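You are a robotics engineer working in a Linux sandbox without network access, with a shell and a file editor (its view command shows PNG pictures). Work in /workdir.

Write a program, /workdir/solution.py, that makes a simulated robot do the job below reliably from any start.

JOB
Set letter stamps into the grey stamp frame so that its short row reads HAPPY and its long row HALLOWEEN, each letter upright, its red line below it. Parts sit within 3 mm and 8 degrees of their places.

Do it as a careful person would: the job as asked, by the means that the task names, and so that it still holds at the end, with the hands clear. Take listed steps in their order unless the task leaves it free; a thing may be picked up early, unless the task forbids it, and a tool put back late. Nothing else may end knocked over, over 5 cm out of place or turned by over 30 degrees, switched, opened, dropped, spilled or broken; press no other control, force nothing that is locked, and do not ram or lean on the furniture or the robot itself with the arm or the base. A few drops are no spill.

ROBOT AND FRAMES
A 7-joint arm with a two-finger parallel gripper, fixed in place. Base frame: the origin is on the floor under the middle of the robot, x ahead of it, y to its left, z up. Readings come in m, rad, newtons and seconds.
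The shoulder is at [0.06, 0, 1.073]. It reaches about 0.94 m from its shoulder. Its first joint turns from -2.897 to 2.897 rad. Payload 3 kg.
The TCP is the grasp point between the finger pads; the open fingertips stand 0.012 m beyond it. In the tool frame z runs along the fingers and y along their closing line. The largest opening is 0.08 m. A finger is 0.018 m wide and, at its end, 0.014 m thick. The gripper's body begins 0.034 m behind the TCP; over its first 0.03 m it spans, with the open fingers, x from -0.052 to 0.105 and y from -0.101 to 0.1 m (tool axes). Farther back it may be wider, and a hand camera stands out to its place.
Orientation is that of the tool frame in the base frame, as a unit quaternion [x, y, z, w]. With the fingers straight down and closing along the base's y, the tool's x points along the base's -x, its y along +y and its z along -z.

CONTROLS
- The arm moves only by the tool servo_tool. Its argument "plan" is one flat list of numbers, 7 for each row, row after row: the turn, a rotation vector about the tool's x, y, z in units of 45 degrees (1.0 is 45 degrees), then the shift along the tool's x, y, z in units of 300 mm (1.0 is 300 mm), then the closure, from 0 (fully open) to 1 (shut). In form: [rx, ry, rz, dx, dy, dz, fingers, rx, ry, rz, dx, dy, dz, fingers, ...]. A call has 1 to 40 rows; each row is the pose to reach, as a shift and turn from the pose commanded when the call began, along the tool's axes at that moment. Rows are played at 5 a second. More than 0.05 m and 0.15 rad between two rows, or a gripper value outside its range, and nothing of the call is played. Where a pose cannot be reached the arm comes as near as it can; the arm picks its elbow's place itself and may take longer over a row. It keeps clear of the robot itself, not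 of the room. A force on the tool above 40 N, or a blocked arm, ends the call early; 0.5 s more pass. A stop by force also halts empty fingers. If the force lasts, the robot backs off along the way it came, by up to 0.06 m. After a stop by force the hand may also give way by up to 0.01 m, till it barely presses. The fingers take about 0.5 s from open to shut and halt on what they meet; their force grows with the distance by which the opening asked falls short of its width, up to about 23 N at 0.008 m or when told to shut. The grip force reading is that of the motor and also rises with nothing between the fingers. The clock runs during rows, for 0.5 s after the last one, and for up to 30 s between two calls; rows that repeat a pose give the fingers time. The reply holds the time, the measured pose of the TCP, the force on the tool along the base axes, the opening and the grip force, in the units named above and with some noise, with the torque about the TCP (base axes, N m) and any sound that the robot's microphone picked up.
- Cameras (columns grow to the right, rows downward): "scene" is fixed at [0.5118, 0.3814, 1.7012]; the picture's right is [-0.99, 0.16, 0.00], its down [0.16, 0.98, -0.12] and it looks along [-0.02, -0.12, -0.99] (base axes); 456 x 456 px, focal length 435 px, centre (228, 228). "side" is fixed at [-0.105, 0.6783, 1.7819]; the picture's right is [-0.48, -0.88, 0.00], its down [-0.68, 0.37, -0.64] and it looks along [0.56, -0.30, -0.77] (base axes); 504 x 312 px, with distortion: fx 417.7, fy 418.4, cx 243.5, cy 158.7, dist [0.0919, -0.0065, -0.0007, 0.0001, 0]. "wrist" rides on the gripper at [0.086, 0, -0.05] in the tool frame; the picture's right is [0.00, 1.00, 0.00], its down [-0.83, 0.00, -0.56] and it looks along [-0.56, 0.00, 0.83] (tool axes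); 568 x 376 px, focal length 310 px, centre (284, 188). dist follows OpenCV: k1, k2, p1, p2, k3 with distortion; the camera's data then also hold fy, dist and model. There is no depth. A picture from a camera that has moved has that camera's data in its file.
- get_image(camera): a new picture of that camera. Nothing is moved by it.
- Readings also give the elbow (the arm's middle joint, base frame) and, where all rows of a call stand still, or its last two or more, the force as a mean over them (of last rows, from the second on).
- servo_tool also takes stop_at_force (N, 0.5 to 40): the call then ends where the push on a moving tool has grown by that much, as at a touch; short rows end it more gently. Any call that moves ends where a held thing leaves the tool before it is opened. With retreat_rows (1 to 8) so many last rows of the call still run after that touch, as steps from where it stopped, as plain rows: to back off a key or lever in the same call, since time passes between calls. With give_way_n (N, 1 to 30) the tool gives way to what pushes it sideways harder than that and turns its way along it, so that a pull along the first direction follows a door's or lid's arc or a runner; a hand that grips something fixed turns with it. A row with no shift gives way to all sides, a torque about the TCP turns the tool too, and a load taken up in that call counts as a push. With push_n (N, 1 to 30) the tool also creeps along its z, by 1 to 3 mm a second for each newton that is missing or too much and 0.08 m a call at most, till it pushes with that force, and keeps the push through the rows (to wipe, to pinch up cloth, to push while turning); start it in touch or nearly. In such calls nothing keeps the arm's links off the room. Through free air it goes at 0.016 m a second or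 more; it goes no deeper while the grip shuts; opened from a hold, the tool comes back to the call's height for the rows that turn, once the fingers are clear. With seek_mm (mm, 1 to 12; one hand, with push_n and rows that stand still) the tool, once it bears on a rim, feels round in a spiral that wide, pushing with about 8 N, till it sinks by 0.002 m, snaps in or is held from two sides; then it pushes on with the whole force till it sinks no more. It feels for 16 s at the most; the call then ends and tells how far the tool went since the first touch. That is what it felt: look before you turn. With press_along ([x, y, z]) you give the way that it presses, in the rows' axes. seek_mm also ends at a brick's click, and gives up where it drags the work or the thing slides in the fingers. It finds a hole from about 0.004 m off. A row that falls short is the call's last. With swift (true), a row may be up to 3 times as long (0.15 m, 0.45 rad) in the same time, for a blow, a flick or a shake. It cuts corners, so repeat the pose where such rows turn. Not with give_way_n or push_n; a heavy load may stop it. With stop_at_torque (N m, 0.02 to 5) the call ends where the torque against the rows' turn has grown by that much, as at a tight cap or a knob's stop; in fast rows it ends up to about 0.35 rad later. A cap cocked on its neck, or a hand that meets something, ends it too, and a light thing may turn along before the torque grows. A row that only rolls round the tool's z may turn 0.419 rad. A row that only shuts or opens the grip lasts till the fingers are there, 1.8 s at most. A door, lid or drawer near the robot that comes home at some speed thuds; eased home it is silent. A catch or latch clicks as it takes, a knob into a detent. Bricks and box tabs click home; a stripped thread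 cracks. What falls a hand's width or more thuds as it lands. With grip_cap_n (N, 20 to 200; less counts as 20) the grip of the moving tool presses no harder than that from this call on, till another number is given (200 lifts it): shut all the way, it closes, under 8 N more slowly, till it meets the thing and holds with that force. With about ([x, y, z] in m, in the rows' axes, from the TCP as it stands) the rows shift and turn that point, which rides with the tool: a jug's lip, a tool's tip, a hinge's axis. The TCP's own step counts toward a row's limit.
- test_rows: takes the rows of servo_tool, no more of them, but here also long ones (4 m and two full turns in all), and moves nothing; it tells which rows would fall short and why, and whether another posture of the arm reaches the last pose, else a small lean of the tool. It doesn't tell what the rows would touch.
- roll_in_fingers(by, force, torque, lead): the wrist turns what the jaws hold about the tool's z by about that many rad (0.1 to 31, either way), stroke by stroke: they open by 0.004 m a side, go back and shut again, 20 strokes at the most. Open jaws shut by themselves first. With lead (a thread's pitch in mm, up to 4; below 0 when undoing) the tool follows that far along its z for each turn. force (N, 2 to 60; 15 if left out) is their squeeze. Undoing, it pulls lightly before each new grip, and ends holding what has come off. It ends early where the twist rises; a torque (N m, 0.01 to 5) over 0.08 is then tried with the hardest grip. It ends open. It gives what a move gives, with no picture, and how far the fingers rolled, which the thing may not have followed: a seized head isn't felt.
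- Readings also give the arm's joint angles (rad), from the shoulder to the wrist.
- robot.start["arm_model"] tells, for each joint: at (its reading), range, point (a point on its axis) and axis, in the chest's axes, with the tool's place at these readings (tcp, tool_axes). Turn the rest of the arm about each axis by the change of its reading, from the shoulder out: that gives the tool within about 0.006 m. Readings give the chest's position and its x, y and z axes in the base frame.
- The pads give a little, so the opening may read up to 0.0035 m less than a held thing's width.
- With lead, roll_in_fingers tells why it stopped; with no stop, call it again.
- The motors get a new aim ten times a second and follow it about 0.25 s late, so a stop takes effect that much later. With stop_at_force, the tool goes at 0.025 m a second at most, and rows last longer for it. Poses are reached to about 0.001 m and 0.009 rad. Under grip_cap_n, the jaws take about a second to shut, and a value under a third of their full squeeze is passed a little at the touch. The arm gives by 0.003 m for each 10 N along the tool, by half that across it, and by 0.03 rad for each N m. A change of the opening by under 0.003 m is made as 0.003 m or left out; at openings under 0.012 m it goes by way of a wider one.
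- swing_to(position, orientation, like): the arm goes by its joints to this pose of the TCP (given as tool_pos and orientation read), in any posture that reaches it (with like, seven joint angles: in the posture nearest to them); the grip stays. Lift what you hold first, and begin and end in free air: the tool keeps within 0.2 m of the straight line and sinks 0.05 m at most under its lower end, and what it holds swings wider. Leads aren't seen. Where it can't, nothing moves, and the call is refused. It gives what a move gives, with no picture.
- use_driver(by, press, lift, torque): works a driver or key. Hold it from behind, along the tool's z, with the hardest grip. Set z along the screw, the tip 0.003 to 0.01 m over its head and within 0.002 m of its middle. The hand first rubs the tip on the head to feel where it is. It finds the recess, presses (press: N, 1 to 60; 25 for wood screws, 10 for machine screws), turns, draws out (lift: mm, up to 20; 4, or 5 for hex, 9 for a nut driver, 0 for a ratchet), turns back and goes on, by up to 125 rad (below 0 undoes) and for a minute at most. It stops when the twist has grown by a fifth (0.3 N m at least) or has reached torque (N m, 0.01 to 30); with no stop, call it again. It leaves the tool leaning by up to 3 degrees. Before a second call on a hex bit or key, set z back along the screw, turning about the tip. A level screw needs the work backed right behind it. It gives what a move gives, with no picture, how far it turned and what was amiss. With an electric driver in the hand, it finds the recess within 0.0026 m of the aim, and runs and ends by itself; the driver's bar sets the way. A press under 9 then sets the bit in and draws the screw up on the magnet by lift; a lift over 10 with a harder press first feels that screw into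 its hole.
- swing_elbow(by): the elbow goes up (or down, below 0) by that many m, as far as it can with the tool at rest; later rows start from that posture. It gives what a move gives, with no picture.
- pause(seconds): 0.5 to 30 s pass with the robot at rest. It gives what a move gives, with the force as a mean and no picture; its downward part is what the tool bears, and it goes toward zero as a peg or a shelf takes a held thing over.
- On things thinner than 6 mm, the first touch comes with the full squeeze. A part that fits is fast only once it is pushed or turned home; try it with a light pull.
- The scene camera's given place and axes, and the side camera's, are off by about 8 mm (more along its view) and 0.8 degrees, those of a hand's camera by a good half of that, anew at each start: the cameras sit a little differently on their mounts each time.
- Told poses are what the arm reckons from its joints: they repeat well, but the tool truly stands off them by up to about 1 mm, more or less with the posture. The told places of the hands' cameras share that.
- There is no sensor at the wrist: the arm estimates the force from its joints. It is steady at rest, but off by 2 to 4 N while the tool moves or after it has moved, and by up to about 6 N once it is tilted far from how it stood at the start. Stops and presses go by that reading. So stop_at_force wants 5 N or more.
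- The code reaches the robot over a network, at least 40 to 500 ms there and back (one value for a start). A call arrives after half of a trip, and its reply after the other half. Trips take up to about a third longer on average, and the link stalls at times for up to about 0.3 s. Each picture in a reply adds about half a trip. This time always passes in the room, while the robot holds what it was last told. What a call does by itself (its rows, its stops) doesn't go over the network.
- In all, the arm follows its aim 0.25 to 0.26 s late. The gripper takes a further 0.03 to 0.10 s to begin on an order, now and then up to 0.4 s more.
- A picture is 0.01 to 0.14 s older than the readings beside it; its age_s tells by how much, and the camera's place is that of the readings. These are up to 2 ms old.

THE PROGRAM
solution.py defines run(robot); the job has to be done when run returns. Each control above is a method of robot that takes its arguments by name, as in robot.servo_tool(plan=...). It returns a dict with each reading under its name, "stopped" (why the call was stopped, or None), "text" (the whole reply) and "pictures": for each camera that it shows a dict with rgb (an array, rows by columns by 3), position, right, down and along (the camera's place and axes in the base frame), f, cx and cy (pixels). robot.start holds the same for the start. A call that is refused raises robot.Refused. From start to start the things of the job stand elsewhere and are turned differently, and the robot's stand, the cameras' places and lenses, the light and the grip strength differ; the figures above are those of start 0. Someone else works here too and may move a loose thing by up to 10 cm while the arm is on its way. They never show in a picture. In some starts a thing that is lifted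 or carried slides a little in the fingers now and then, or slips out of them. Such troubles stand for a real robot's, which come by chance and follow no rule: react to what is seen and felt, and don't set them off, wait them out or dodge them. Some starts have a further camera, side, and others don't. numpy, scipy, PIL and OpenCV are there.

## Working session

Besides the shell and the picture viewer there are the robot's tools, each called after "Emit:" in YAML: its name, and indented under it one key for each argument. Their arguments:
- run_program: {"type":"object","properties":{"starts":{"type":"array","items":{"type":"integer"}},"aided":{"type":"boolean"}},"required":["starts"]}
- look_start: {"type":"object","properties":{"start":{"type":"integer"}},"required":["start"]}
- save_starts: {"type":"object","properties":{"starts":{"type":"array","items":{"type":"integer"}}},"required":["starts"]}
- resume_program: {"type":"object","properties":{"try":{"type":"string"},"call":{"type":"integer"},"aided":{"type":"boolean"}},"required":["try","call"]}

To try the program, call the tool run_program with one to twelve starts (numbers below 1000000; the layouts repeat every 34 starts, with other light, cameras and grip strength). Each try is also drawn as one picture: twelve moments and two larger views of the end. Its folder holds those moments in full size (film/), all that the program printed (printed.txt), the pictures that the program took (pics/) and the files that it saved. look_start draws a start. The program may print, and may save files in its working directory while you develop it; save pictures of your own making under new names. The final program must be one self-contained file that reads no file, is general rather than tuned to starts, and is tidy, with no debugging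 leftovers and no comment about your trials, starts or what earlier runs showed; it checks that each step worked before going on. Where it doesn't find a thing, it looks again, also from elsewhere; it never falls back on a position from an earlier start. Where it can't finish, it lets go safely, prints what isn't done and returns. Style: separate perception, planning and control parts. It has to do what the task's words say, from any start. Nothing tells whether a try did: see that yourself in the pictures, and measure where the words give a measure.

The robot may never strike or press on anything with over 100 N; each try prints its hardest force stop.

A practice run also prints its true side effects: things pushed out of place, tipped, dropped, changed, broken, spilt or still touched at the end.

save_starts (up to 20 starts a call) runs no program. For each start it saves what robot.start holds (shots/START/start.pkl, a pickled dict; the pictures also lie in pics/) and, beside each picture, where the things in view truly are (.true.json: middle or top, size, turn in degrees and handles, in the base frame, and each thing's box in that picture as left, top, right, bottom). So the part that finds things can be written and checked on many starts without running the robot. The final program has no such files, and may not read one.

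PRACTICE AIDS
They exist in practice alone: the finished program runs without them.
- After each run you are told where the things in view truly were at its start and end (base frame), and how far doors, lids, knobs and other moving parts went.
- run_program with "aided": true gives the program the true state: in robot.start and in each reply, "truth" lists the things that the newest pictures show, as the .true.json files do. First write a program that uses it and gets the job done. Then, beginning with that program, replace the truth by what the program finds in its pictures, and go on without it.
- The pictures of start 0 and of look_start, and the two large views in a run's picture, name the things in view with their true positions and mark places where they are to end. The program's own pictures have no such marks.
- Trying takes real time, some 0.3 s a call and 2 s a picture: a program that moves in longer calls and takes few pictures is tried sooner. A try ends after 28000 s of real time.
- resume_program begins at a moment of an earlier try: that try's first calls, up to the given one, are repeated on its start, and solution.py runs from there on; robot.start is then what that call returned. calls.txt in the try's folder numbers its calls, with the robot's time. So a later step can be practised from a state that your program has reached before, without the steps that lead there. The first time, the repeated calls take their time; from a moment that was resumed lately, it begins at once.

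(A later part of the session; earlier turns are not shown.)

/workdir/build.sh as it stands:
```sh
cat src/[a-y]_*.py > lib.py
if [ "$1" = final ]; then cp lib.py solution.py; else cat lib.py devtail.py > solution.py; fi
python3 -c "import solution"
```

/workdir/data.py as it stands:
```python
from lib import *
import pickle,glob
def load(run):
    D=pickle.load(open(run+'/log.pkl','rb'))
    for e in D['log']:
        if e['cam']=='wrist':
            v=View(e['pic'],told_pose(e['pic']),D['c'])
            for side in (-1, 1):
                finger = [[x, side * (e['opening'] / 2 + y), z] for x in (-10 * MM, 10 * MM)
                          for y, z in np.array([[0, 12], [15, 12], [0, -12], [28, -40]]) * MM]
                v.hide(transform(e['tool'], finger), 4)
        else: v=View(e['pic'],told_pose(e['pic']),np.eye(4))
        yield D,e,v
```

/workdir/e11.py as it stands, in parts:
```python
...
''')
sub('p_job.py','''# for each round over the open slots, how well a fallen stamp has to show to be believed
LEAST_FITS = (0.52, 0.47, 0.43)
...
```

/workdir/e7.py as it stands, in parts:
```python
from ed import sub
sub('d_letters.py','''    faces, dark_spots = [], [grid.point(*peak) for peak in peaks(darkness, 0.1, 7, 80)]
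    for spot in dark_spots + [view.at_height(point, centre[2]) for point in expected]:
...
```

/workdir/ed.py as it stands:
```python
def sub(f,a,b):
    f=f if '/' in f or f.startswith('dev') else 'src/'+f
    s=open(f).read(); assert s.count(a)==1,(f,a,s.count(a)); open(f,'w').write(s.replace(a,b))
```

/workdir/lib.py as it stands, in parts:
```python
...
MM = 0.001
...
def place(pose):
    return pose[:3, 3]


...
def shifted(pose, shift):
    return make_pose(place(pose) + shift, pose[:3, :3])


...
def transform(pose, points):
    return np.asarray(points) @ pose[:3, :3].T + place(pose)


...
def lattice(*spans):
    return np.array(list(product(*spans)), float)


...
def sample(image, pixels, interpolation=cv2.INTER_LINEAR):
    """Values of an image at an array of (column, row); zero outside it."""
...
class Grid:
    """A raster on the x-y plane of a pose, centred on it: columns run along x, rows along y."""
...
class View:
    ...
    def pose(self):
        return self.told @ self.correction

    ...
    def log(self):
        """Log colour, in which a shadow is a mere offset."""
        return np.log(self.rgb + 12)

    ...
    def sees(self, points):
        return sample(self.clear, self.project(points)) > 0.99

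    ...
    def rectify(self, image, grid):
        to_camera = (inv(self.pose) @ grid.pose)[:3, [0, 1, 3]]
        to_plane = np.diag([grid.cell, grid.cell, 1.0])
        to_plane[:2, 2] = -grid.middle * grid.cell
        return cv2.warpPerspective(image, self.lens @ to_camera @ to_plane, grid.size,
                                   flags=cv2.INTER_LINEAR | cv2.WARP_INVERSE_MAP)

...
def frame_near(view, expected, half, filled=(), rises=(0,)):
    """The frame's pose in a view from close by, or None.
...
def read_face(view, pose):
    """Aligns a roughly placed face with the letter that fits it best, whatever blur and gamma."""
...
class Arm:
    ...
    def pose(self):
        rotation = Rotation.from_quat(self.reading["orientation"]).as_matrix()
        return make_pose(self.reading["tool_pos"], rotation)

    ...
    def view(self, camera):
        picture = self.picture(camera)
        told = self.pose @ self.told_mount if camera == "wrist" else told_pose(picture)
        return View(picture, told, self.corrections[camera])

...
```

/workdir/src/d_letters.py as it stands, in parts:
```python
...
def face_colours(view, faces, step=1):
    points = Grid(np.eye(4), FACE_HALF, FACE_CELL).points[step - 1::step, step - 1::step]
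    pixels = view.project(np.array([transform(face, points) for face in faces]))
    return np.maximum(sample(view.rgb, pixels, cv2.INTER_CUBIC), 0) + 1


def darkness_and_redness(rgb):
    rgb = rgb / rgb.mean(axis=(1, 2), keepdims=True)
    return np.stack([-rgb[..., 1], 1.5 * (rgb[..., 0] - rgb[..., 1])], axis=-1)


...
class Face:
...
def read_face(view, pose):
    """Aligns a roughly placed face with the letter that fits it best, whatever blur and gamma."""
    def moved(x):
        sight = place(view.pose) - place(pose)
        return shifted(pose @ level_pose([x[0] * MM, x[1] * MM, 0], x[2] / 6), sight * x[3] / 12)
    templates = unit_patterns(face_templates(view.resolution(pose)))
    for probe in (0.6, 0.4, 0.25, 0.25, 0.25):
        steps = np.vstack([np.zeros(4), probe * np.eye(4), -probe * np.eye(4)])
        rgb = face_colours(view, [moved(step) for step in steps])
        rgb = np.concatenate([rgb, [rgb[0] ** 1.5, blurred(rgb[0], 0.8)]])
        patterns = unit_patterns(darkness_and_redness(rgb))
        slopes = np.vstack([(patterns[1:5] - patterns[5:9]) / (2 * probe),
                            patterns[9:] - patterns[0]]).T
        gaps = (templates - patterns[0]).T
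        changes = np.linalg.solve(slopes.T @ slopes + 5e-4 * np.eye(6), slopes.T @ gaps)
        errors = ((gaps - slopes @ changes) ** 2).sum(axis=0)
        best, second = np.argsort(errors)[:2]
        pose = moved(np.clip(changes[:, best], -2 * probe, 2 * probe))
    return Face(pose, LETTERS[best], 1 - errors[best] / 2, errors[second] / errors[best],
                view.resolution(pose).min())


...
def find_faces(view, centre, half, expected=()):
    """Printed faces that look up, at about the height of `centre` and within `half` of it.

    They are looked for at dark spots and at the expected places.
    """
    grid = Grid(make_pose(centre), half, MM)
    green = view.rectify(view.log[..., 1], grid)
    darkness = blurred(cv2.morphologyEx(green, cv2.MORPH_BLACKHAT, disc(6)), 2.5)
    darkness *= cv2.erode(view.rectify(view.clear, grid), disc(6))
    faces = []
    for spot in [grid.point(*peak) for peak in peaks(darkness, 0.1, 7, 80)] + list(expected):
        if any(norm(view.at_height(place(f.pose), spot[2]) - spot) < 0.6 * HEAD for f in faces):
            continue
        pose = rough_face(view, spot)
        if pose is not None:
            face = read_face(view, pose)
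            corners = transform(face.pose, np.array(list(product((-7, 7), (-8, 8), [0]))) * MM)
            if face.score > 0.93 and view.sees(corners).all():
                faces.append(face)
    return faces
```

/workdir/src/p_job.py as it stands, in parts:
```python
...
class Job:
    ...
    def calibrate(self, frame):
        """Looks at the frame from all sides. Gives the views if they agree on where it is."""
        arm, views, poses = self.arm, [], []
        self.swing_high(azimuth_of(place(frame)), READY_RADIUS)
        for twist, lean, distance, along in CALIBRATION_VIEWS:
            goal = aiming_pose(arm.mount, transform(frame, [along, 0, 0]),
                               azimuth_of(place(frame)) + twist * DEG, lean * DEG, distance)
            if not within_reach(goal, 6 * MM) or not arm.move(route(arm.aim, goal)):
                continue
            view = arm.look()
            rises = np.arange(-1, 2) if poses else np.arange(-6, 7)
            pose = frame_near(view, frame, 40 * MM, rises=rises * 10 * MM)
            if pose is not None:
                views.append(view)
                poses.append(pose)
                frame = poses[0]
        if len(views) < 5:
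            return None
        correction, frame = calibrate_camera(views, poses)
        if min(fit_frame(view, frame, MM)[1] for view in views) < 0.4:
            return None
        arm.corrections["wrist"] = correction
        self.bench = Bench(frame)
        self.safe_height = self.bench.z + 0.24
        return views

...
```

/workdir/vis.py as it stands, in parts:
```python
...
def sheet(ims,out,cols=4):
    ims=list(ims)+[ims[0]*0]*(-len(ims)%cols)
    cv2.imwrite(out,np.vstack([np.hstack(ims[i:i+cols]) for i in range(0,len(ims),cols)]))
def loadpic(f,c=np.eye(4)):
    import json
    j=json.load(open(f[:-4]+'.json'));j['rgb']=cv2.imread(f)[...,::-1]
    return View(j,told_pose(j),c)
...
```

```bash
cd /workdir && cat > t25.py <<'E'
from vis import *
import lib,random
rec=pickle.load(open('t24.pkl','rb'))
random.seed(0)
mid=sorted([r for r in rec if .845<r[2].score<.96],key=lambda r:r[2].score)
hi=random.sample([r for r in rec if r[2].score>.96],200)
def dr(rgb):
    size=rgb.shape[1]
    y,x=np.indices((size,size)).reshape(2,-1)/(size-1)*2-1
    basis=np.array([x**i*y**j for i in range(2) for j in range(4)]).T
    blank=(np.abs(x)>.75)
    light=np.log(rgb).reshape(len(rgb),-1,3)
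    light=np.exp(basis@(np.linalg.pinv(basis[blank])@light[:,blank])).reshape(rgb.shape)
    rgb=rgb/light
    return np.stack([-rgb[..., 1], 1.5 * (rgb[..., 0] - rgb[..., 1])], axis=-1)
lib.darkness_and_redness=dr
ims=[];res=[]
for i,(cur,p,f) in enumerate(mid+hi):
    v=loadpic(cur[0],np.load(cur[1])); g=read_face(v,p)
    if i<len(mid):
        im=v.rectify(v.rgb,Grid(f.pose,.014,.0002))[::-1,:,::-1]; im=np.clip(im/im.max()*255,0,255).astype(np.uint8).copy()
        cv2.putText(im,'%s%.3f %s%.3f'%(f.letter,f.score,g.letter,g.score),(1,12),0,.5,(0,255,0),1); ims.append(im)
    else: res.append((f.score,g.score,f.margin,g.margin,f.letter!=g.letter,norm(place(f.pose)-place(g.pose))/MM))
sheet(ims,'v/a.png',11)
print(np.percentile(res,[0,1,5,25,50,95,100],axis=0).round(3))
E
python3 t25.py
```

```text
[[9.6400e-01 9.6600e-01 1.3960e+00 1.6920e+00 0.0000e+00 0.0000e+00]
 [9.6500e-01 9.6900e-01 1.6600e+00 1.7610e+00 0.0000e+00 5.0000e-03]
 [9.7400e-01 9.7600e-01 2.0550e+00 2.2070e+00 0.0000e+00 1.3000e-02]
 [9.8300e-01 9.8400e-01 3.7030e+00 3.8770e+00 0.0000e+00 7.2000e-02]
 [9.8700e-01 9.8800e-01 5.8930e+00 6.4490e+00 0.0000e+00 1.4700e-01]
 [9.9300e-01 9.9300e-01 1.6422e+01 1.7374e+01 0.0000e+00 6.7200e-01]
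 [9.9500e-01 9.9500e-01 3.3505e+01 3.0995e+01 0.0000e+00 1.2140e+00]]
```

View /workdir/v/a.png

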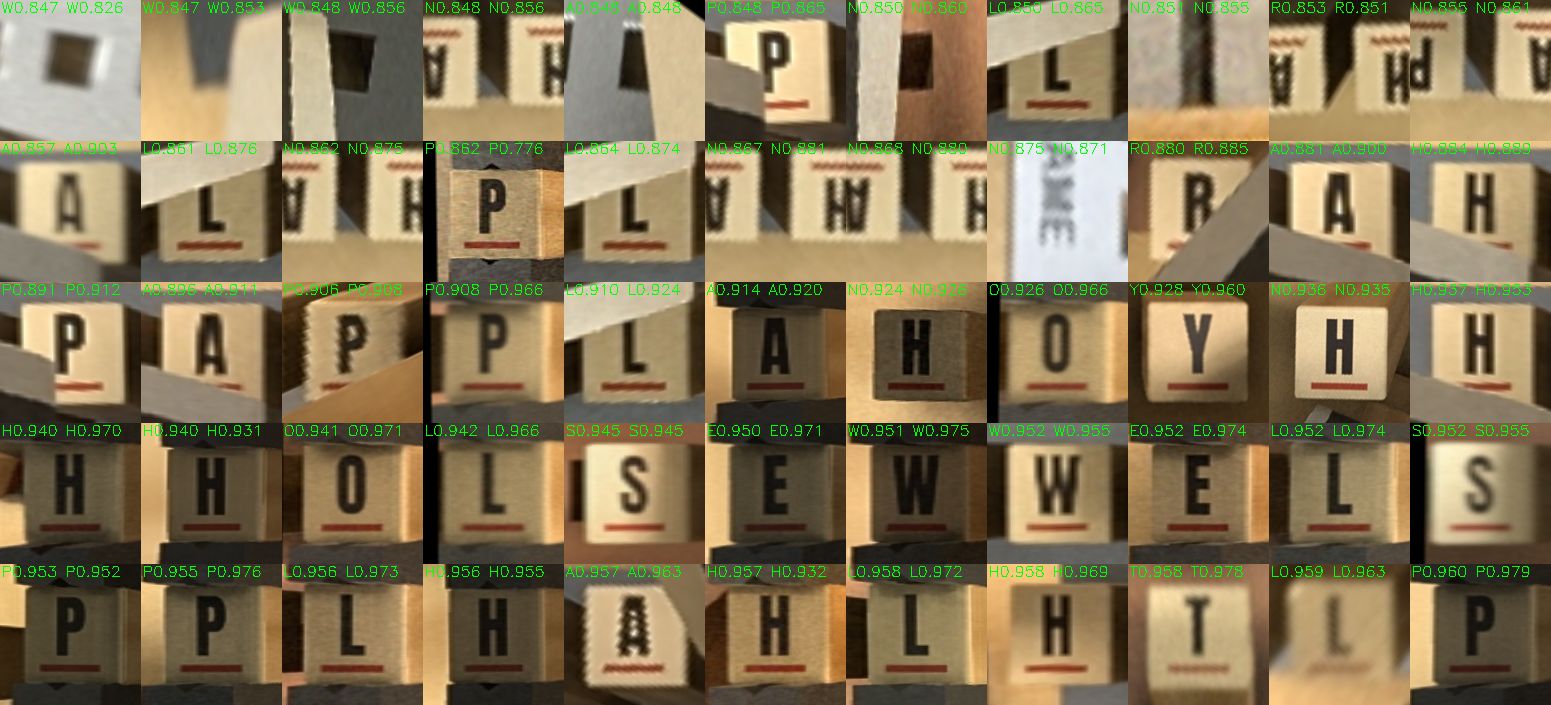

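```bash
cd /workdir && cat > e12.py <<'E'
from ed import sub
sub('d_letters.py','''def darkness_and_redness(rgb):
    rgb = rgb / rgb.mean(axis=(1, 2), keepdims=True)
''','''def evenly_lit(rgb):
    """Patches of faces without the shadows that show in the blank strips beside the letter."""
    y, x = lattice(*[np.linspace(-1, 1, rgb.shape[1])] * 2).T
    basis = np.array([x ** i * y ** j for i, j in product(range(2), range(4))]).T
    blank = np.abs(x) > 0.75
    light = basis @ (np.linalg.pinv(basis[blank]) @ np.log(rgb).reshape(len(rgb), -1, 3)[:, blank])
    return rgb / np.exp(light).reshape(rgb.shape)


def darkness_and_redness(rgb):
    rgb = rgb / rgb.mean(axis=(1, 2), keepdims=True)
''')
sub('d_letters.py','''        rgb = face_colours(view, [moved(step) for step in steps])
''','''        rgb = evenly_lit(face_colours(view, [moved(step) for step in steps]))
''')
sub('p_job.py','frame_near(view, frame, 40 * MM, rises','frame_near(view, frame, 60 * MM, rises')
E
python3 e12.py; sh build.sh; cat > t26.py <<'E'
from vis import *
rec=pickle.load(open('t24.pkl','rb'))
for cur,p,f in rec:
    if f.letter=='N' and .92<f.score<.97 or f.score>.96 and f.margin<1.5:
        v=loadpic(cur[0],np.load(cur[1])); g=read_face(v,p); h=read_face(v,g.pose)
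        print(cur[0],'cam z %.3f'%v.pose[2,3],['%s %.3f m%.2f z%.4f r%.1f'%(x.letter,x.score,x.margin,x.pose[2,3],x.resolution) for x in (f,g,h)])
E
python3 t26.py
```

```text
runs/024_start131/pics/103_wrist.png cam z 0.915 ['N 0.979 m1.42 z0.7827 r1.5', 'N 0.980 m1.49 z0.7828 r1.5', 'N 0.979 m1.51 z0.7828 r1.5']
runs/024_start165/pics/277_wrist.png cam z 0.827 ['N 0.964 m1.40 z0.7818 r1.9', 'N 0.975 m1.69 z0.7820 r2.0', 'N 0.975 m1.72 z0.7820 r2.0']
runs/016_start28/pics/346_wrist.png cam z 0.942 ['H 0.975 m1.34 z0.7748 r1.1', 'H 0.977 m1.32 z0.7748 r1.1', 'H 0.978 m1.35 z0.7748 r1.1']
runs/016_start28/pics/118_wrist.png cam z 0.893 ['H 0.960 m1.32 z0.7766 r1.0', 'H 0.962 m1.30 z0.7764 r1.0', 'H 0.963 m1.32 z0.7764 r1.0']
runs/016_start14/pics/170_wrist.png cam z 0.843 ['N 0.924 m1.03 z0.7786 r2.1', 'N 0.926 m1.01 z0.7785 r2.1', 'N 0.929 m1.02 z0.7779 r2.1']
runs/016_start14/pics/146_wrist.png cam z 0.926 ['B 0.978 m1.44 z0.7809 r0.9', 'B 0.978 m1.44 z0.7810 r0.9', 'B 0.978 m1.44 z0.7810 r0.9']
runs/016_start16/pics/112_wrist.png cam z 0.915 ['N 0.976 m1.35 z0.7832 r1.4', 'N 0.978 m1.43 z0.7832 r1.4', 'N 0.978 m1.45 z0.7832 r1.4']
runs/016_start16/pics/204_wrist.png cam z 0.895 ['H 0.962 m1.41 z0.7774 r1.0', 'H 0.966 m1.47 z0.7772 r1.0', 'H 0.966 m1.46 z0.7772 r1.0']
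runs/016_start25/pics/139_wrist.png cam z 0.814 ['N 0.936 m1.01 z0.7765 r4.5', 'N 0.937 m1.02 z0.7765 r4.5', 'H 0.993 m5.50 z0.7737 r4.1']
runs/016_start17/pics/001_wrist.png cam z 1.073 ['H 0.978 m1.29 z0.7696 r1.0', 'H 0.979 m1.16 z0.7702 r1.0', 'H 0.981 m1.18 z0.7702 r1.0']
runs/016_start17/pics/159_wrist.png cam z 0.890 ['H 0.970 m1.19 z0.7760 r0.9', 'H 0.971 m1.17 z0.7757 r0.9', 'H 0.973 m1.21 z0.7757 r0.9']
```

```bash
cd /workdir && cat > e13.py <<'E'
from ed import sub
sub('d_letters.py','''        if pose is not None:
            face = read_face(view, pose)
            corners = transform(face.pose, np.array(list(product((-7, 7), (-8, 8), [0]))) * MM)
            if face.score > 0.93 and view.sees(corners).all():
                faces.append(face)
''','''        if pose is None:
            continue
        face = read_face(view, pose)
        if 0.88 < face.score < 0.97:    # it may have settled at a wrong size
            sight = place(view.pose) - place(face.pose)
            face = max((read_face(view, shifted(face.pose, k * sight)) for k in (-0.07, 0, 0.07)),
                       key=lambda reading: reading.score)
        corners = transform(face.pose, lattice((-7, 7), (-8, 8), [0]) * MM)
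        if face.score > 0.93 and view.sees(corners).all():
            faces.append(face)
''')
E
python3 e13.py; sh build.sh; cat > t26.py <<'E'
from vis import *
rec=pickle.load(open('t24.pkl','rb'))
for cur,p,f in rec:
    if .86<f.score<.95:
        v=loadpic(cur[0],np.load(cur[1])); g=read_face(v,p)
        sight = place(v.pose) - place(g.pose)
        h=max((read_face(v, shifted(g.pose, k * sight)) for k in (-0.07, 0, 0.07)),key=lambda r:r.score)
        print(['%s %.3f m%.2f z%.4f'%(x.letter,x.score,x.margin,x.pose[2,3]) for x in (f,g,h)])
E
python3 t26.py | sort -k2
```

```text
['L 0.861 m1.71 z0.7714', 'L 0.874 m1.77 z0.7725', 'L 0.893 m1.80 z0.7639']
['N 0.862 m1.03 z0.7914', 'N 0.872 m1.09 z0.7907', 'N 0.873 m1.09 z0.7908']
['P 0.862 m1.65 z0.7776', 'P 0.771 m1.19 z0.7793', 'P 0.972 m5.06 z0.7746']
['L 0.864 m1.71 z0.7692', 'L 0.873 m1.76 z0.7707', 'L 0.887 m1.79 z0.7623']
['N 0.867 m1.04 z0.7914', 'N 0.878 m1.09 z0.7911', 'N 0.879 m1.09 z0.7911']
['N 0.868 m1.06 z0.7913', 'N 0.877 m1.11 z0.7906', 'N 0.877 m1.11 z0.7907']
['N 0.875 m1.11 z0.7944', 'N 0.870 m1.10 z0.7949', 'N 0.872 m1.09 z0.7953']
['R 0.880 m1.10 z0.7793', 'R 0.884 m1.11 z0.7795', 'R 0.887 m1.12 z0.7793']
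['A 0.881 m1.47 z0.7740', 'A 0.898 m1.55 z0.7745', 'A 0.899 m1.54 z0.7745']
['H 0.884 m1.18 z0.7765', 'H 0.889 m1.15 z0.7769', 'H 0.889 m1.14 z0.7769']
['P 0.891 m2.19 z0.7736', 'P 0.912 m2.60 z0.7743', 'P 0.912 m2.59 z0.7743']
['A 0.896 m1.48 z0.7745', 'A 0.910 m1.54 z0.7752', 'A 0.910 m1.52 z0.7752']
['P 0.906 m2.11 z0.7763', 'P 0.907 m2.08 z0.7762', 'P 0.909 m2.11 z0.7758']
['P 0.908 m2.13 z0.7829', 'P 0.966 m4.26 z0.7833', 'P 0.966 m4.25 z0.7833']
['L 0.910 m1.98 z0.7728', 'L 0.921 m2.10 z0.7736', 'L 0.955 m2.65 z0.7643']
['A 0.914 m1.82 z0.7776', 'A 0.921 m1.94 z0.7783', 'A 0.977 m3.64 z0.7745']
['N 0.924 m1.03 z0.7786', 'N 0.926 m1.01 z0.7785', 'H 0.979 m2.01 z0.7729']
['O 0.926 m1.51 z0.7826', 'O 0.965 m2.09 z0.7831', 'O 0.965 m2.09 z0.7831']
['Y 0.928 m2.12 z0.7738', 'Y 0.960 m2.85 z0.7736', 'Y 0.960 m2.85 z0.7736']
['N 0.936 m1.01 z0.7765', 'N 0.937 m1.02 z0.7765', 'H 0.993 m5.50 z0.7737']
['H 0.937 m1.51 z0.7745', 'H 0.951 m1.56 z0.7751', 'H 0.951 m1.56 z0.7751']
['H 0.940 m1.23 z0.7768', 'H 0.935 m1.18 z0.7773', 'H 0.984 m2.98 z0.7746']
['H 0.940 m1.54 z0.7764', 'H 0.970 m1.97 z0.7767', 'H 0.971 m2.01 z0.7767']
['O 0.941 m1.68 z0.7820', 'O 0.970 m2.37 z0.7824', 'O 0.970 m2.37 z0.7824']
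['L 0.942 m2.58 z0.7816', 'L 0.966 m3.69 z0.7825', 'L 0.967 m3.71 z0.7825']
['S 0.945 m2.83 z0.7818', 'S 0.943 m2.76 z0.7815', 'S 0.944 m2.80 z0.7815']
```

Emit:
run_program:
  starts: [204,205,206,207,208,209,210,211,212,213,214,215]

```text
start 204: the program ran to its end; ended at 595 s after 320 calls; force stops 0; side effects: none; picture: runs/025_start204/film.png
truly, at the start (base frame, m): stamp frame middle [0.582, 0.427, 0.748], turned -44.0 degrees; letter h stamp middle [0.657, 0.528, 0.757], turned -95.0 degrees; letter a stamp middle [0.626, 0.614, 0.757], turned -35.0 degrees; letter p stamp middle [0.536, 0.323, 0.757], turned 8.0 degrees; letter p stamp middle [0.734, 0.151, 0.764], turned -45.0 degrees; letter y stamp middle [0.575, 0.265, 0.757], turned -100.0 degrees; letter h stamp middle [0.454, 0.387, 0.757], turned -63.0 degrees; letter a stamp middle [0.683, 0.475, 0.757], turned 37.0 degrees; letter l stamp middle [0.338, 0.387, 0.757], turned -117.0 degrees; letter l stamp middle [0.767, 0.185, 0.764], turned -45.0 degrees; letter o stamp middle [0.395, 0.557, 0.764], turned -45.0 degrees; letter w stamp middle [0.608, 0.098, 0.757], turned -75.0 degrees; letter e stamp middle [0.327, 0.445, 0.757], turned -4.0 degrees; letter e stamp middle [0.826, 0.285, 0.757], turned -61.0 degrees; letter n stamp middle [0.734, 0.218, 0.764], turned 135.0 degrees; letter s stamp middle [0.701, 0.185, 0.764], turned -45.0 degrees
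truly, at the end (base frame, m): stamp frame middle [0.582, 0.427, 0.748], turned -44.0 degrees; letter h stamp middle [0.49, 0.488, 0.758], turned -44.0 degrees; letter a stamp middle [0.51, 0.469, 0.758], turned -44.0 degrees; letter p stamp middle [0.602, 0.447, 0.758], turned -44.0 degrees; letter p stamp middle [0.622, 0.428, 0.758], turned -44.0 degrees; letter y stamp middle [0.64, 0.41, 0.758], turned -44.0 degrees; letter h stamp middle [0.563, 0.485, 0.758], turned -44.0 degrees; letter a stamp middle [0.582, 0.466, 0.758], turned -44.0 degrees; letter l stamp middle [0.529, 0.45, 0.758], turned -44.0 degrees; letter l stamp middle [0.549, 0.431, 0.758], turned -44.0 degrees; letter o stamp middle [0.568, 0.412, 0.758], turned -44.0 degrees; letter w stamp middle [0.587, 0.394, 0.758], turned -44.0 degrees; letter e stamp middle [0.608, 0.375, 0.758], turned -44.0 degrees; letter e stamp middle [0.627, 0.356, 0.758], turned -44.0 degrees; letter n stamp middle [0.646, 0.338, 0.758], turned -44.0 degrees; letter s stamp middle [0.701, 0.185, 0.764], turned -45.0 degrees
[320] Done: the frame reads HAPPY / HALLOWEEN.

start 205: the program ran to its end; ended at 572 s after 320 calls; force stops 0; side effects: none; picture: runs/025_start205/film.png
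truly, at the start (base frame, m): stamp frame middle [0.392, 0.489, 0.748], turned -47.0 degrees; letter h stamp middle [0.555, 0.556, 0.757], turned 161.0 degrees; letter a stamp middle [0.345, 0.687, 0.757], turned -105.0 degrees; letter p stamp middle [0.262, 0.752, 0.75], turned 153.0 degrees; letter p stamp middle [0.557, 0.257, 0.764], turned -45.0 degrees; letter y stamp middle [0.299, 0.721, 0.757], turned -62.0 degrees; letter h stamp middle [0.507, 0.584, 0.757], turned -101.0 degrees; letter a stamp middle [0.504, 0.179, 0.757], turned -106.0 degrees; letter l stamp middle [0.294, 0.464, 0.757], turned 77.0 degrees; letter l stamp middle [0.59, 0.291, 0.764], turned -45.0 degrees; letter o stamp middle [0.199, 0.646, 0.764], turned -48.0 degrees; letter w stamp middle [0.307, 0.396, 0.757], turned -26.0 degrees; letter e stamp middle [0.285, 0.78, 0.757], turned -24.0 degrees; letter e stamp middle [0.457, 0.563, 0.757], turned -134.0 degrees; letter n stamp middle [0.557, 0.324, 0.764], turned 135.0 degrees; letter t stamp middle [0.164, 0.615, 0.764], turned -48.0 degrees
truly, at the end (base frame, m): stamp frame middle [0.392, 0.489, 0.748], turned -47.0 degrees; letter h stamp middle [0.303, 0.554, 0.758], turned -46.0 degrees; letter a stamp middle [0.394, 0.528, 0.758], turned -46.0 degrees; letter p stamp middle [0.431, 0.489, 0.758], turned -46.0 degrees; letter p stamp middle [0.413, 0.509, 0.758], turned -46.0 degrees; letter y stamp middle [0.45, 0.469, 0.758], turned -47.0 degrees; letter h stamp middle [0.376, 0.548, 0.758], turned -46.0 degrees; letter a stamp middle [0.322, 0.534, 0.758], turned -46.0 degrees; letter l stamp middle [0.341, 0.515, 0.758], turned -46.0 degrees; letter l stamp middle [0.359, 0.495, 0.758], turned -47.0 degrees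; letter o stamp middle [0.378, 0.476, 0.758], turned -47.0 degrees; letter w stamp middle [0.396, 0.456, 0.758], turned -46.0 degrees; letter e stamp middle [0.434, 0.416, 0.758], turned -47.0 degrees; letter e stamp middle [0.415, 0.436, 0.758], turned -46.0 degrees; letter n stamp middle [0.452, 0.397, 0.758], turned -47.0 degrees; letter s stamp middle [0.524, 0.291, 0.764], turned -45.0 degrees
[64] At letter 2 (A) of HAPPY: the A is not where it stood.
[319] Done: the frame reads HAPPY / HALLOWEEN.

start 206: the program ran to its end; ended at 522 s after 297 calls; force stops 0; side effects: none; picture: runs/025_start206/film.png
truly, at the start (base frame, m): stamp frame middle [0.444, 0.55, 0.748], turned -45.0 degrees; letter h stamp middle [0.583, 0.645, 0.757], turned -160.0 degrees; letter a stamp middle [0.098, 0.627, 0.757], turned -30.0 degrees; letter p stamp middle [0.299, 0.523, 0.757], turned -3.0 degrees; letter p stamp middle [0.593, 0.293, 0.764], turned -45.0 degrees; letter y stamp middle [0.253, 0.506, 0.757], turned -1.0 degrees; letter h stamp middle [0.444, 0.26, 0.757], turned -141.0 degrees; letter a stamp middle [0.64, 0.607, 0.757], turned -61.0 degrees; letter l stamp middle [0.487, 0.679, 0.757], turned -154.0 degrees; letter l stamp middle [0.626, 0.326, 0.764], turned -45.0 degrees; letter o stamp middle [0.253, 0.699, 0.764], turned -33.0 degrees; letter w stamp middle [0.519, 0.199, 0.757], turned 169.0 degrees; letter e stamp middle [0.203, 0.555, 0.757], turned 0.0 degrees; letter e stamp middle [0.38, 0.44, 0.757], turned 36.0 degrees; letter n stamp middle [0.593, 0.359, 0.764], turned 135.0 degrees; letter s stamp middle [0.559, 0.326, 0.764], turned -45.0 degrees
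truly, at the end (base frame, m): stamp frame middle [0.444, 0.55, 0.748], turned -45.0 degrees; letter h stamp middle [0.354, 0.612, 0.758], turned -45.0 degrees; letter a stamp middle [0.445, 0.589, 0.758], turned -45.0 degrees; letter p stamp middle [0.464, 0.57, 0.758], turned -46.0 degrees; letter p stamp middle [0.482, 0.551, 0.758], turned -45.0 degrees; letter y stamp middle [0.502, 0.532, 0.758], turned -45.0 degrees; letter h stamp middle [0.425, 0.608, 0.758], turned -45.0 degrees; letter a stamp middle [0.373, 0.593, 0.758], turned -45.0 degrees; letter l stamp middle [0.392, 0.575, 0.758], turned -45.0 degrees; letter l stamp middle [0.411, 0.556, 0.758], turned -45.0 degrees; letter o stamp middle [0.43, 0.537, 0.758], turned -45.0 degrees; letter w stamp middle [0.449, 0.517, 0.758], turned -45.0 degrees; letter e stamp middle [0.468, 0.498, 0.758], turned -45.0 degrees; letter e stamp middle [0.487, 0.479, 0.758], turned -45.0 degrees; letter n stamp middle [0.506, 0.46, 0.758], turned -45.0 degrees; letter s stamp middle [0.559, 0.326, 0.764], turned -45.0 degrees
[297] Done: the frame reads HAPPY / HALLOWEEN.

start 207: the program ran to its end; ended at 566 s after 286 calls; force stops 0; side effects: none; picture: runs/025_start207/film.png
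truly, at the start (base frame, m): stamp frame middle [0.493, 0.474, 0.748], turned -41.0 degrees; letter h stamp middle [0.534, 0.73, 0.757], turned 43.0 degrees; letter a stamp middle [0.37, 0.404, 0.757], turned 26.0 degrees; letter p stamp middle [0.355, 0.344, 0.757], turned -122.0 degrees; letter p stamp middle [0.679, 0.226, 0.764], turned -34.0 degrees; letter y stamp middle [0.361, 0.455, 0.757], turned -44.0 degrees; letter h stamp middle [0.445, 0.339, 0.757], turned 38.0 degrees; letter a stamp middle [0.439, 0.393, 0.757], turned -37.0 degrees; letter l stamp middle [0.596, 0.589, 0.757], turned -36.0 degrees; letter l stamp middle [0.706, 0.265, 0.764], turned -34.0 degrees; letter o stamp middle [0.301, 0.624, 0.764], turned -54.0 degrees; letter w stamp middle [0.54, 0.628, 0.757], turned 112.0 degrees; letter e stamp middle [0.468, 0.699, 0.757], turned -55.0 degrees; letter e stamp middle [0.658, 0.565, 0.757], turned 151.0 degrees; letter n stamp middle [0.667, 0.291, 0.764], turned 146.0 degrees; letter t stamp middle [0.263, 0.596, 0.764], turned -54.0 degrees
truly, at the end (base frame, m): stamp frame middle [0.493, 0.474, 0.748], turned -41.0 degrees; letter h stamp middle [0.399, 0.531, 0.758], turned -41.0 degrees; letter a stamp middle [0.419, 0.513, 0.758], turned -41.0 degrees; letter p stamp middle [0.511, 0.495, 0.758], turned -41.0 degrees; letter p stamp middle [0.532, 0.478, 0.758], turned -41.0 degrees; letter y stamp middle [0.552, 0.46, 0.758], turned -41.0 degrees; letter h stamp middle [0.471, 0.531, 0.758], turned -41.0 degrees; letter a stamp middle [0.491, 0.514, 0.758], turned -41.0 degrees; letter l stamp middle [0.459, 0.477, 0.758], turned -41.0 degrees; letter l stamp middle [0.439, 0.495, 0.758], turned -41.0 degrees;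 letter o stamp middle [0.48, 0.459, 0.758], turned -41.0 degrees; letter w stamp middle [0.5, 0.442, 0.758], turned -41.0 degrees; letter e stamp middle [0.52, 0.424, 0.758], turned -41.0 degrees; letter e stamp middle [0.54, 0.406, 0.758], turned -41.0 degrees; letter n stamp middle [0.561, 0.388, 0.758], turned -41.0 degrees; letter s stamp middle [0.64, 0.253, 0.764], turned -34.0 degrees
[286] Done: the frame reads HAPPY / HALLOWEEN.

start 208: the program ran to its end; ended at 587 s after 298 calls; force stops 0; side effects: none; picture: runs/025_start208/film.png
truly, at the start (base frame, m): stamp frame middle [0.621, 0.444, 0.748], turned -45.0 degrees; letter h stamp middle [0.489, 0.415, 0.757], turned 132.0 degrees; letter a stamp middle [0.549, 0.35, 0.757], turned 173.0 degrees; letter p stamp middle [0.406, 0.466, 0.757], turned 28.0 degrees; letter p stamp middle [0.765, 0.187, 0.764], turned -46.0 degrees; letter y stamp middle [0.632, 0.589, 0.757], turned -108.0 degrees; letter h stamp middle [0.574, 0.184, 0.757], turned -73.0 degrees; letter a stamp middle [0.787, 0.469, 0.757], turned 147.0 degrees; letter l stamp middle [0.335, 0.491, 0.757], turned 29.0 degrees; letter l stamp middle [0.799, 0.219, 0.764], turned -46.0 degrees; letter o stamp middle [0.43, 0.593, 0.764], turned -45.0 degrees; letter w stamp middle [0.748, 0.113, 0.757], turned 35.0 degrees; letter e stamp middle [0.452, 0.338, 0.757], turned 81.0 degrees; letter e stamp middle [0.89, 0.228, 0.757], turned 165.0 degrees; letter n stamp middle [0.767, 0.253, 0.764], turned 134.0 degrees; letter t stamp middle [0.397, 0.559, 0.764], turned -45.0 degrees
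truly, at the end (base frame, m): stamp frame middle [0.621, 0.444, 0.748], turned -45.0 degrees; letter h stamp middle [0.531, 0.506, 0.758], turned -45.0 degrees; letter a stamp middle [0.622, 0.483, 0.758], turned -46.0 degrees; letter p stamp middle [0.641, 0.464, 0.758], turned -46.0 degrees; letter p stamp middle [0.66, 0.445, 0.758], turned -45.0 degrees; letter y stamp middle [0.679, 0.426, 0.758], turned -45.0 degrees; letter h stamp middle [0.603, 0.502, 0.758], turned -45.0 degrees; letter a stamp middle [0.55, 0.487, 0.758], turned -45.0 degrees; letter l stamp middle [0.568, 0.469, 0.758], turned -45.0 degrees; letter l stamp middle [0.588, 0.449, 0.758], turned -45.0 degrees; letter o stamp middle [0.607, 0.43, 0.758], turned -45.0 degrees; letter w stamp middle [0.626, 0.411, 0.758], turned -45.0 degrees; letter e stamp middle [0.645, 0.392, 0.758], turned -45.0 degrees; letter e stamp middle [0.664, 0.373, 0.758], turned -45.0 degrees; letter n stamp middle [0.683, 0.354, 0.758], turned -45.0 degrees; letter s stamp middle [0.733, 0.221, 0.764], turned -46.0 degrees
[298] Done: the frame reads HAPPY / HALLOWEEN.

start 209: the program ran to its end; ended at 539 s after 259 calls; force stops 0; side effects: none; picture: runs/025_start209/film.png
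truly, at the start (base frame, m): stamp frame middle [0.513, 0.462, 0.748], turned -46.0 degrees; letter h stamp middle [0.563, 0.543, 0.757], turned -77.0 degrees; letter a stamp middle [0.568, 0.623, 0.757], turned -110.0 degrees; letter p stamp middle [0.315, 0.735, 0.757], turned 38.0 degrees; letter p stamp middle [0.663, 0.222, 0.764], turned -45.0 degrees; letter y stamp middle [0.369, 0.399, 0.757], turned -11.0 degrees; letter h stamp middle [0.591, 0.156, 0.757], turned -4.0 degrees; letter a stamp middle [0.411, 0.342, 0.757], turned -158.0 degrees; letter l stamp middle [0.314, 0.439, 0.757], turned -83.0 degrees; letter l stamp middle [0.697, 0.255, 0.764], turned -45.0 degrees; letter o stamp middle [0.325, 0.624, 0.764], turned -45.0 degrees; letter w stamp middle [0.425, 0.263, 0.757], turned -139.0 degrees; letter e stamp middle [0.434, 0.671, 0.757], turned -128.0 degrees; letter e stamp middle [0.441, 0.379, 0.757], turned 37.0 degrees; letter n stamp middle [0.663, 0.288, 0.764], turned 135.0 degrees; letter s stamp middle [0.63, 0.255, 0.764], turned -45.0 degrees
truly, at the end (base frame, m): stamp frame middle [0.513, 0.462, 0.748], turned -46.0 degrees; letter h stamp middle [0.495, 0.521, 0.758], turned -46.0 degrees; letter a stamp middle [0.443, 0.507, 0.758], turned -46.0 degrees; letter p stamp middle [0.552, 0.463, 0.758], turned -46.0 degrees; letter p stamp middle [0.533, 0.482, 0.758], turned -46.0 degrees; letter y stamp middle [0.571, 0.443, 0.758], turned -46.0 degrees; letter h stamp middle [0.425, 0.527, 0.758], turned -46.0 degrees; letter a stamp middle [0.514, 0.501, 0.758], turned -47.0 degrees; letter l stamp middle [0.461, 0.488, 0.758], turned -46.0 degrees; letter l stamp middle [0.48, 0.468, 0.758], turned -47.0 degrees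; letter o stamp middle [0.499, 0.448, 0.758], turned -46.0 degrees; letter w stamp middle [0.517, 0.429, 0.758], turned -46.0 degrees; letter e stamp middle [0.554, 0.39, 0.758], turned -47.0 degrees; letter e stamp middle [0.536, 0.409, 0.758], turned -47.0 degrees; letter n stamp middle [0.573, 0.371, 0.758], turned -47.0 degrees; letter s stamp middle [0.63, 0.255, 0.764], turned -45.0 degrees
[259] Done: the frame reads HAPPY / HALLOWEEN.

start 210: the program ran to its end; ended at 471 s after 263 calls; force stops 0; side effects: none; picture: runs/025_start210/film.png
truly, at the start (base frame, m): stamp frame middle [0.462, 0.363, 0.748], turned -45.0 degrees; letter h stamp middle [0.475, 0.211, 0.757], turned -45.0 degrees; letter a stamp middle [0.445, 0.629, 0.757], turned 12.0 degrees; letter p stamp middle [0.566, 0.505, 0.757], turned 158.0 degrees; letter p stamp middle [0.628, 0.116, 0.764], turned -45.0 degrees; letter y stamp middle [0.436, 0.572, 0.757], turned 151.0 degrees; letter h stamp middle [0.522, 0.086, 0.757], turned -54.0 degrees; letter a stamp middle [0.592, 0.372, 0.757], turned -90.0 degrees; letter l stamp middle [0.394, 0.615, 0.757], turned -55.0 degrees; letter l stamp middle [0.661, 0.149, 0.764], turned -45.0 degrees; letter o stamp middle [0.289, 0.522, 0.764], turned -45.0 degrees; letter w stamp middle [0.728, 0.374, 0.757], turned 105.0 degrees; letter e stamp middle [0.191, 0.379, 0.757], turned 141.0 degrees; letter e stamp middle [0.627, 0.331, 0.757], turned -161.0 degrees; letter n stamp middle [0.628, 0.182, 0.764], turned 135.0 degrees; letter t stamp middle [0.255, 0.489, 0.764], turned -45.0 degrees
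truly, at the end (base frame, m): stamp frame middle [0.462, 0.363, 0.748], turned -45.0 degrees; letter h stamp middle [0.444, 0.421, 0.758], turned -44.0 degrees; letter a stamp middle [0.391, 0.406, 0.758], turned -45.0 degrees; letter p stamp middle [0.482, 0.383, 0.758], turned -45.0 degrees; letter p stamp middle [0.501, 0.364, 0.758], turned -45.0 degrees; letter y stamp middle [0.52, 0.345, 0.758], turned -45.0 degrees; letter h stamp middle [0.372, 0.425, 0.758], turned -45.0 degrees; letter a stamp middle [0.463, 0.402, 0.758], turned -45.0 degrees; letter l stamp middle [0.41, 0.388, 0.758], turned -44.0 degrees; letter l stamp middle [0.429, 0.368, 0.758], turned -44.0 degrees; letter o stamp middle [0.448, 0.349, 0.758], turned -44.0 degrees; letter w stamp middle [0.467, 0.33, 0.758], turned -45.0 degrees; letter e stamp middle [0.486, 0.311, 0.758], turned -44.0 degrees; letter e stamp middle [0.505, 0.292, 0.758], turned -44.0 degrees; letter n stamp middle [0.525, 0.273, 0.758], turned -44.0 degrees; letter s stamp middle [0.595, 0.149, 0.764], turned -45.0 degrees
[152] At letter 3 (L) of HALLOWEEN: the stamp slipped out of the fingers.
[263] Done: the frame reads HAPPY / HALLOWEEN.

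start 211: the program ran to its end; ended at 469 s after 271 calls; force stops 0; side effects: none; picture: runs/025_start211/film.png
truly, at the start (base frame, m): stamp frame middle [0.562, 0.454, 0.748], turned -48.0 degrees; letter h stamp middle [0.455, 0.396, 0.757], turned -133.0 degrees; letter a stamp middle [0.3, 0.419, 0.757], turned -139.0 degrees; letter p stamp middle [0.446, 0.674, 0.757], turned -134.0 degrees; letter p stamp middle [0.699, 0.187, 0.764], turned -45.0 degrees; letter y stamp middle [0.236, 0.561, 0.757], turned -98.0 degrees; letter h stamp middle [0.569, 0.212, 0.757], turned 131.0 degrees; letter a stamp middle [0.811, 0.462, 0.757], turned -65.0 degrees; letter l stamp middle [0.257, 0.513, 0.757], turned -133.0 degrees; letter l stamp middle [0.732, 0.22, 0.764], turned -45.0 degrees; letter o stamp middle [0.359, 0.593, 0.764], turned -45.0 degrees; letter w stamp middle [0.414, 0.41, 0.757], turned 161.0 degrees; letter e stamp middle [0.509, 0.677, 0.757], turned -26.0 degrees; letter e stamp middle [0.636, 0.112, 0.757], turned -17.0 degrees; letter n stamp middle [0.699, 0.253, 0.764], turned 135.0 degrees; letter t stamp middle [0.326, 0.559, 0.764], turned -45.0 degrees
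truly, at the end (base frame, m): stamp frame middle [0.562, 0.454, 0.748], turned -48.0 degrees; letter h stamp middle [0.474, 0.52, 0.758], turned -47.0 degrees; letter a stamp middle [0.564, 0.493, 0.758], turned -48.0 degrees; letter p stamp middle [0.583, 0.473, 0.758], turned -48.0 degrees; letter p stamp middle [0.601, 0.453, 0.758], turned -48.0 degrees; letter y stamp middle [0.619, 0.433, 0.758], turned -48.0 degrees; letter h stamp middle [0.547, 0.513, 0.758], turned -48.0 degrees; letter a stamp middle [0.493, 0.501, 0.758], turned -48.0 degrees; letter l stamp middle [0.511, 0.481, 0.758], turned -47.0 degrees; letter l stamp middle [0.529, 0.461, 0.758], turned -48.0 degrees; letter o stamp middle [0.547, 0.441, 0.758], turned -48.0 degrees; letter w stamp middle [0.565, 0.421, 0.758], turned -48.0 degrees; letter e stamp middle [0.602, 0.381, 0.758], turned -49.0 degrees; letter e stamp middle [0.584, 0.401, 0.758], turned -48.0 degrees; letter n stamp middle [0.62, 0.361, 0.758], turned -48.0 degrees; letter s stamp middle [0.665, 0.22, 0.764], turned -45.0 degrees
[271] Done: the frame reads HAPPY / HALLOWEEN.

start 212: the program ran to its end; ended at 426 s after 252 calls; force stops 0; side effects: none; picture: runs/025_start212/film.png
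truly, at the start (base frame, m): stamp frame middle [0.585, 0.409, 0.748], turned -45.0 degrees; letter h stamp middle [0.434, 0.438, 0.757], turned 114.0 degrees; letter a stamp middle [0.6, 0.574, 0.757], turned -86.0 degrees; letter p stamp middle [0.624, 0.515, 0.757], turned -96.0 degrees; letter p stamp middle [0.743, 0.147, 0.764], turned -40.0 degrees; letter y stamp middle [0.329, 0.358, 0.757], turned -156.0 degrees; letter h stamp middle [0.669, 0.125, 0.757], turned -177.0 degrees; letter a stamp middle [0.586, 0.186, 0.757], turned -120.0 degrees; letter l stamp middle [0.484, 0.369, 0.757], turned 108.0 degrees; letter l stamp middle [0.773, 0.183, 0.764], turned -40.0 degrees; letter o stamp middle [0.395, 0.563, 0.764], turned -36.0 degrees; letter w stamp middle [0.532, 0.225, 0.757], turned -89.0 degrees; letter e stamp middle [0.538, 0.667, 0.757], turned 53.0 degrees; letter e stamp middle [0.44, 0.274, 0.757], turned -157.0 degrees; letter n stamp middle [0.737, 0.214, 0.764], turned 140.0 degrees; letter t stamp middle [0.367, 0.525, 0.764], turned -36.0 degrees
truly, at the end (base frame, m): stamp frame middle [0.585, 0.409, 0.748], turned -45.0 degrees; letter h stamp middle [0.495, 0.471, 0.758], turned -45.0 degrees; letter a stamp middle [0.514, 0.452, 0.758], turned -45.0 degrees; letter p stamp middle [0.606, 0.429, 0.758], turned -45.0 degrees; letter p stamp middle [0.624, 0.41, 0.758], turned -45.0 degrees; letter y stamp middle [0.644, 0.391, 0.758], turned -45.0 degrees; letter h stamp middle [0.568, 0.467, 0.758], turned -45.0 degrees; letter a stamp middle [0.586, 0.448, 0.758], turned -44.0 degrees; letter l stamp middle [0.552, 0.414, 0.758], turned -45.0 degrees; letter l stamp middle [0.533, 0.432, 0.758], turned -45.0 degrees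; letter o stamp middle [0.572, 0.395, 0.758], turned -45.0 degrees; letter w stamp middle [0.59, 0.375, 0.758], turned -45.0 degrees; letter e stamp middle [0.628, 0.338, 0.758], turned -45.0 degrees; letter e stamp middle [0.61, 0.357, 0.758], turned -45.0 degrees; letter n stamp middle [0.648, 0.319, 0.758], turned -44.0 degrees; letter s stamp middle [0.707, 0.178, 0.764], turned -40.0 degrees
[252] Done: the frame reads HAPPY / HALLOWEEN.

start 213: the program ran to its end; ended at 528 s after 273 calls; force stops 0; side effects: none; picture: runs/025_start213/film.png
truly, at the start (base frame, m): stamp frame middle [0.512, 0.39, 0.748], turned -47.0 degrees; letter h stamp middle [0.319, 0.322, 0.757], turned -121.0 degrees; letter a stamp middle [0.343, 0.676, 0.757], turned 102.0 degrees; letter p stamp middle [0.381, 0.334, 0.757], turned 163.0 degrees; letter p stamp middle [0.663, 0.151, 0.764], turned -45.0 degrees; letter y stamp middle [0.422, 0.315, 0.757], turned 119.0 degrees; letter h stamp middle [0.724, 0.427, 0.757], turned -149.0 degrees; letter a stamp middle [0.607, 0.502, 0.757], turned -77.0 degrees; letter l stamp middle [0.264, 0.429, 0.757], turned 145.0 degrees; letter l stamp middle [0.697, 0.185, 0.764], turned -45.0 degrees; letter o stamp middle [0.307, 0.561, 0.764], turned -39.0 degrees; letter w stamp middle [0.572, 0.538, 0.757], turned -138.0 degrees; letter e stamp middle [0.348, 0.382, 0.757], turned 48.0 degrees; letter e stamp middle [0.795, 0.255, 0.757], turned 46.0 degrees; letter n stamp middle [0.663, 0.218, 0.764], turned 135.0 degrees; letter s stamp middle [0.63, 0.185, 0.764], turned -45.0 degrees
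truly, at the end (base frame, m): stamp frame middle [0.512, 0.39, 0.748], turned -47.0 degrees; letter h stamp middle [0.424, 0.456, 0.758], turned -47.0 degrees; letter a stamp middle [0.443, 0.437, 0.758], turned -47.0 degrees; letter p stamp middle [0.533, 0.41, 0.758], turned -48.0 degrees; letter p stamp middle [0.551, 0.39, 0.758], turned -47.0 degrees; letter y stamp middle [0.57, 0.37, 0.758], turned -48.0 degrees; letter h stamp middle [0.496, 0.449, 0.758], turned -47.0 degrees; letter a stamp middle [0.515, 0.429, 0.758], turned -47.0 degrees; letter l stamp middle [0.461, 0.417, 0.758], turned -47.0 degrees; letter l stamp middle [0.479, 0.397, 0.758], turned -48.0 degrees; letter o stamp middle [0.498, 0.377, 0.758], turned -47.0 degrees; letter w stamp middle [0.516, 0.357, 0.758], turned -47.0 degrees; letter e stamp middle [0.534, 0.337, 0.758], turned -47.0 degrees; letter e stamp middle [0.553, 0.317, 0.758], turned -48.0 degrees; letter n stamp middle [0.571, 0.297, 0.758], turned -47.0 degrees; letter s stamp middle [0.63, 0.184, 0.764], turned -45.0 degrees
[273] Done: the frame reads HAPPY / HALLOWEEN.

start 214: the program ran to its end; ended at 708 s after 346 calls; force stops 0; side effects: none; picture: runs/025_start214/film.png
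truly, at the start (base frame, m): stamp frame middle [0.51, 0.487, 0.748], turned -44.0 degrees; letter h stamp middle [0.516, 0.75, 0.757], turned -47.0 degrees; letter a stamp middle [0.189, 0.573, 0.757], turned 115.0 degrees; letter p stamp middle [0.447, 0.663, 0.757], turned 68.0 degrees; letter p stamp middle [0.663, 0.222, 0.764], turned -45.0 degrees; letter y stamp middle [0.294, 0.515, 0.757], turned 84.0 degrees; letter h stamp middle [0.784, 0.41, 0.757], turned -144.0 degrees; letter a stamp middle [0.429, 0.392, 0.757], turned -48.0 degrees; letter l stamp middle [0.283, 0.462, 0.757], turned -51.0 degrees; letter l stamp middle [0.697, 0.255, 0.764], turned -45.0 degrees; letter o stamp middle [0.317, 0.639, 0.764], turned -45.0 degrees; letter w stamp middle [0.791, 0.279, 0.757], turned -90.0 degrees; letter e stamp middle [0.634, 0.5, 0.757], turned -178.0 degrees; letter e stamp middle [0.372, 0.47, 0.757], turned -152.0 degrees; letter n stamp middle [0.663, 0.288, 0.764], turned 135.0 degrees; letter t stamp middle [0.284, 0.606, 0.764], turned -45.0 degrees
truly, at the end (base frame, m): stamp frame middle [0.51, 0.487, 0.748], turned -44.0 degrees; letter h stamp middle [0.491, 0.545, 0.758], turned -44.0 degrees; letter a stamp middle [0.438, 0.53, 0.758], turned -44.0 degrees; letter p stamp middle [0.53, 0.508, 0.758], turned -44.0 degrees; letter p stamp middle [0.55, 0.488, 0.758], turned -44.0 degrees; letter y stamp middle [0.568, 0.47, 0.758], turned -44.0 degrees; letter h stamp middle [0.419, 0.549, 0.758], turned -44.0 degrees; letter a stamp middle [0.511, 0.526, 0.758], turned -44.0 degrees; letter l stamp middle [0.458, 0.51, 0.758], turned -44.0 degrees; letter l stamp middle [0.477, 0.492, 0.758], turned -44.0 degrees; letter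 o stamp middle [0.497, 0.474, 0.758], turned -44.0 degrees; letter w stamp middle [0.516, 0.455, 0.758], turned -44.0 degrees; letter e stamp middle [0.535, 0.436, 0.758], turned -44.0 degrees; letter e stamp middle [0.555, 0.417, 0.758], turned -44.0 degrees; letter n stamp middle [0.574, 0.398, 0.758], turned -44.0 degrees; letter s stamp middle [0.63, 0.255, 0.764], turned -45.0 degrees
[43] At letter 1 (H) of HAPPY: the fingers did not get hold of a stamp's head.
[346] Done: the frame reads HAPPY / HALLOWEEN.

start 215: the program ran to its end; ended at 458 s after 272 calls; force stops 0; side effects: none; picture: runs/025_start215/film.png
truly, at the start (base frame, m): stamp frame middle [0.548, 0.365, 0.748], turned -41.0 degrees; letter h stamp middle [0.664, 0.446, 0.757], turned -59.0 degrees; letter a stamp middle [0.38, 0.367, 0.757], turned -48.0 degrees; letter p stamp middle [0.327, 0.335, 0.757], turned 133.0 degrees; letter p stamp middle [0.699, 0.116, 0.764], turned -45.0 degrees; letter y stamp middle [0.464, 0.172, 0.757], turned -47.0 degrees; letter h stamp middle [0.474, 0.304, 0.757], turned 141.0 degrees; letter a stamp middle [0.771, 0.434, 0.757], turned 72.0 degrees; letter l stamp middle [0.568, 0.613, 0.757], turned 169.0 degrees; letter l stamp middle [0.732, 0.149, 0.764], turned -45.0 degrees; letter o stamp middle [0.359, 0.522, 0.764], turned -45.0 degrees; letter w stamp middle [0.569, 0.489, 0.757], turned -135.0 degrees; letter e stamp middle [0.407, 0.241, 0.757], turned -26.0 degrees; letter e stamp middle [0.516, 0.125, 0.757], turned -30.0 degrees; letter n stamp middle [0.699, 0.182, 0.764], turned 135.0 degrees; letter s stamp middle [0.665, 0.149, 0.764], turned -45.0 degrees
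truly, at the end (base frame, m): stamp frame middle [0.548, 0.365, 0.748], turned -41.0 degrees; letter h stamp middle [0.525, 0.422, 0.758], turned -41.0 degrees; letter a stamp middle [0.546, 0.405, 0.758], turned -41.0 degrees; letter p stamp middle [0.566, 0.386, 0.758], turned -41.0 degrees; letter p stamp middle [0.586, 0.369, 0.758], turned -41.0 degrees; letter y stamp middle [0.606, 0.351, 0.758], turned -41.0 degrees; letter h stamp middle [0.453, 0.421, 0.758], turned -41.0 degrees; letter a stamp middle [0.474, 0.404, 0.758], turned -41.0 degrees; letter l stamp middle [0.493, 0.386, 0.758], turned -41.0 degrees; letter l stamp middle [0.514, 0.368, 0.758], turned -41.0 degrees; letter o stamp middle [0.535, 0.35, 0.758], turned -41.0 degrees; letter w stamp middle [0.555, 0.333, 0.758], turned -41.0 degrees; letter e stamp middle [0.575, 0.315, 0.758], turned -41.0 degrees; letter e stamp middle [0.595, 0.297, 0.758], turned -41.0 degrees; letter n stamp middle [0.616, 0.28, 0.758], turned -41.0 degrees; letter s stamp middle [0.665, 0.149, 0.764], turned -45.0 degrees
[272] Done: the frame reads HAPPY / HALLOWEEN.
```

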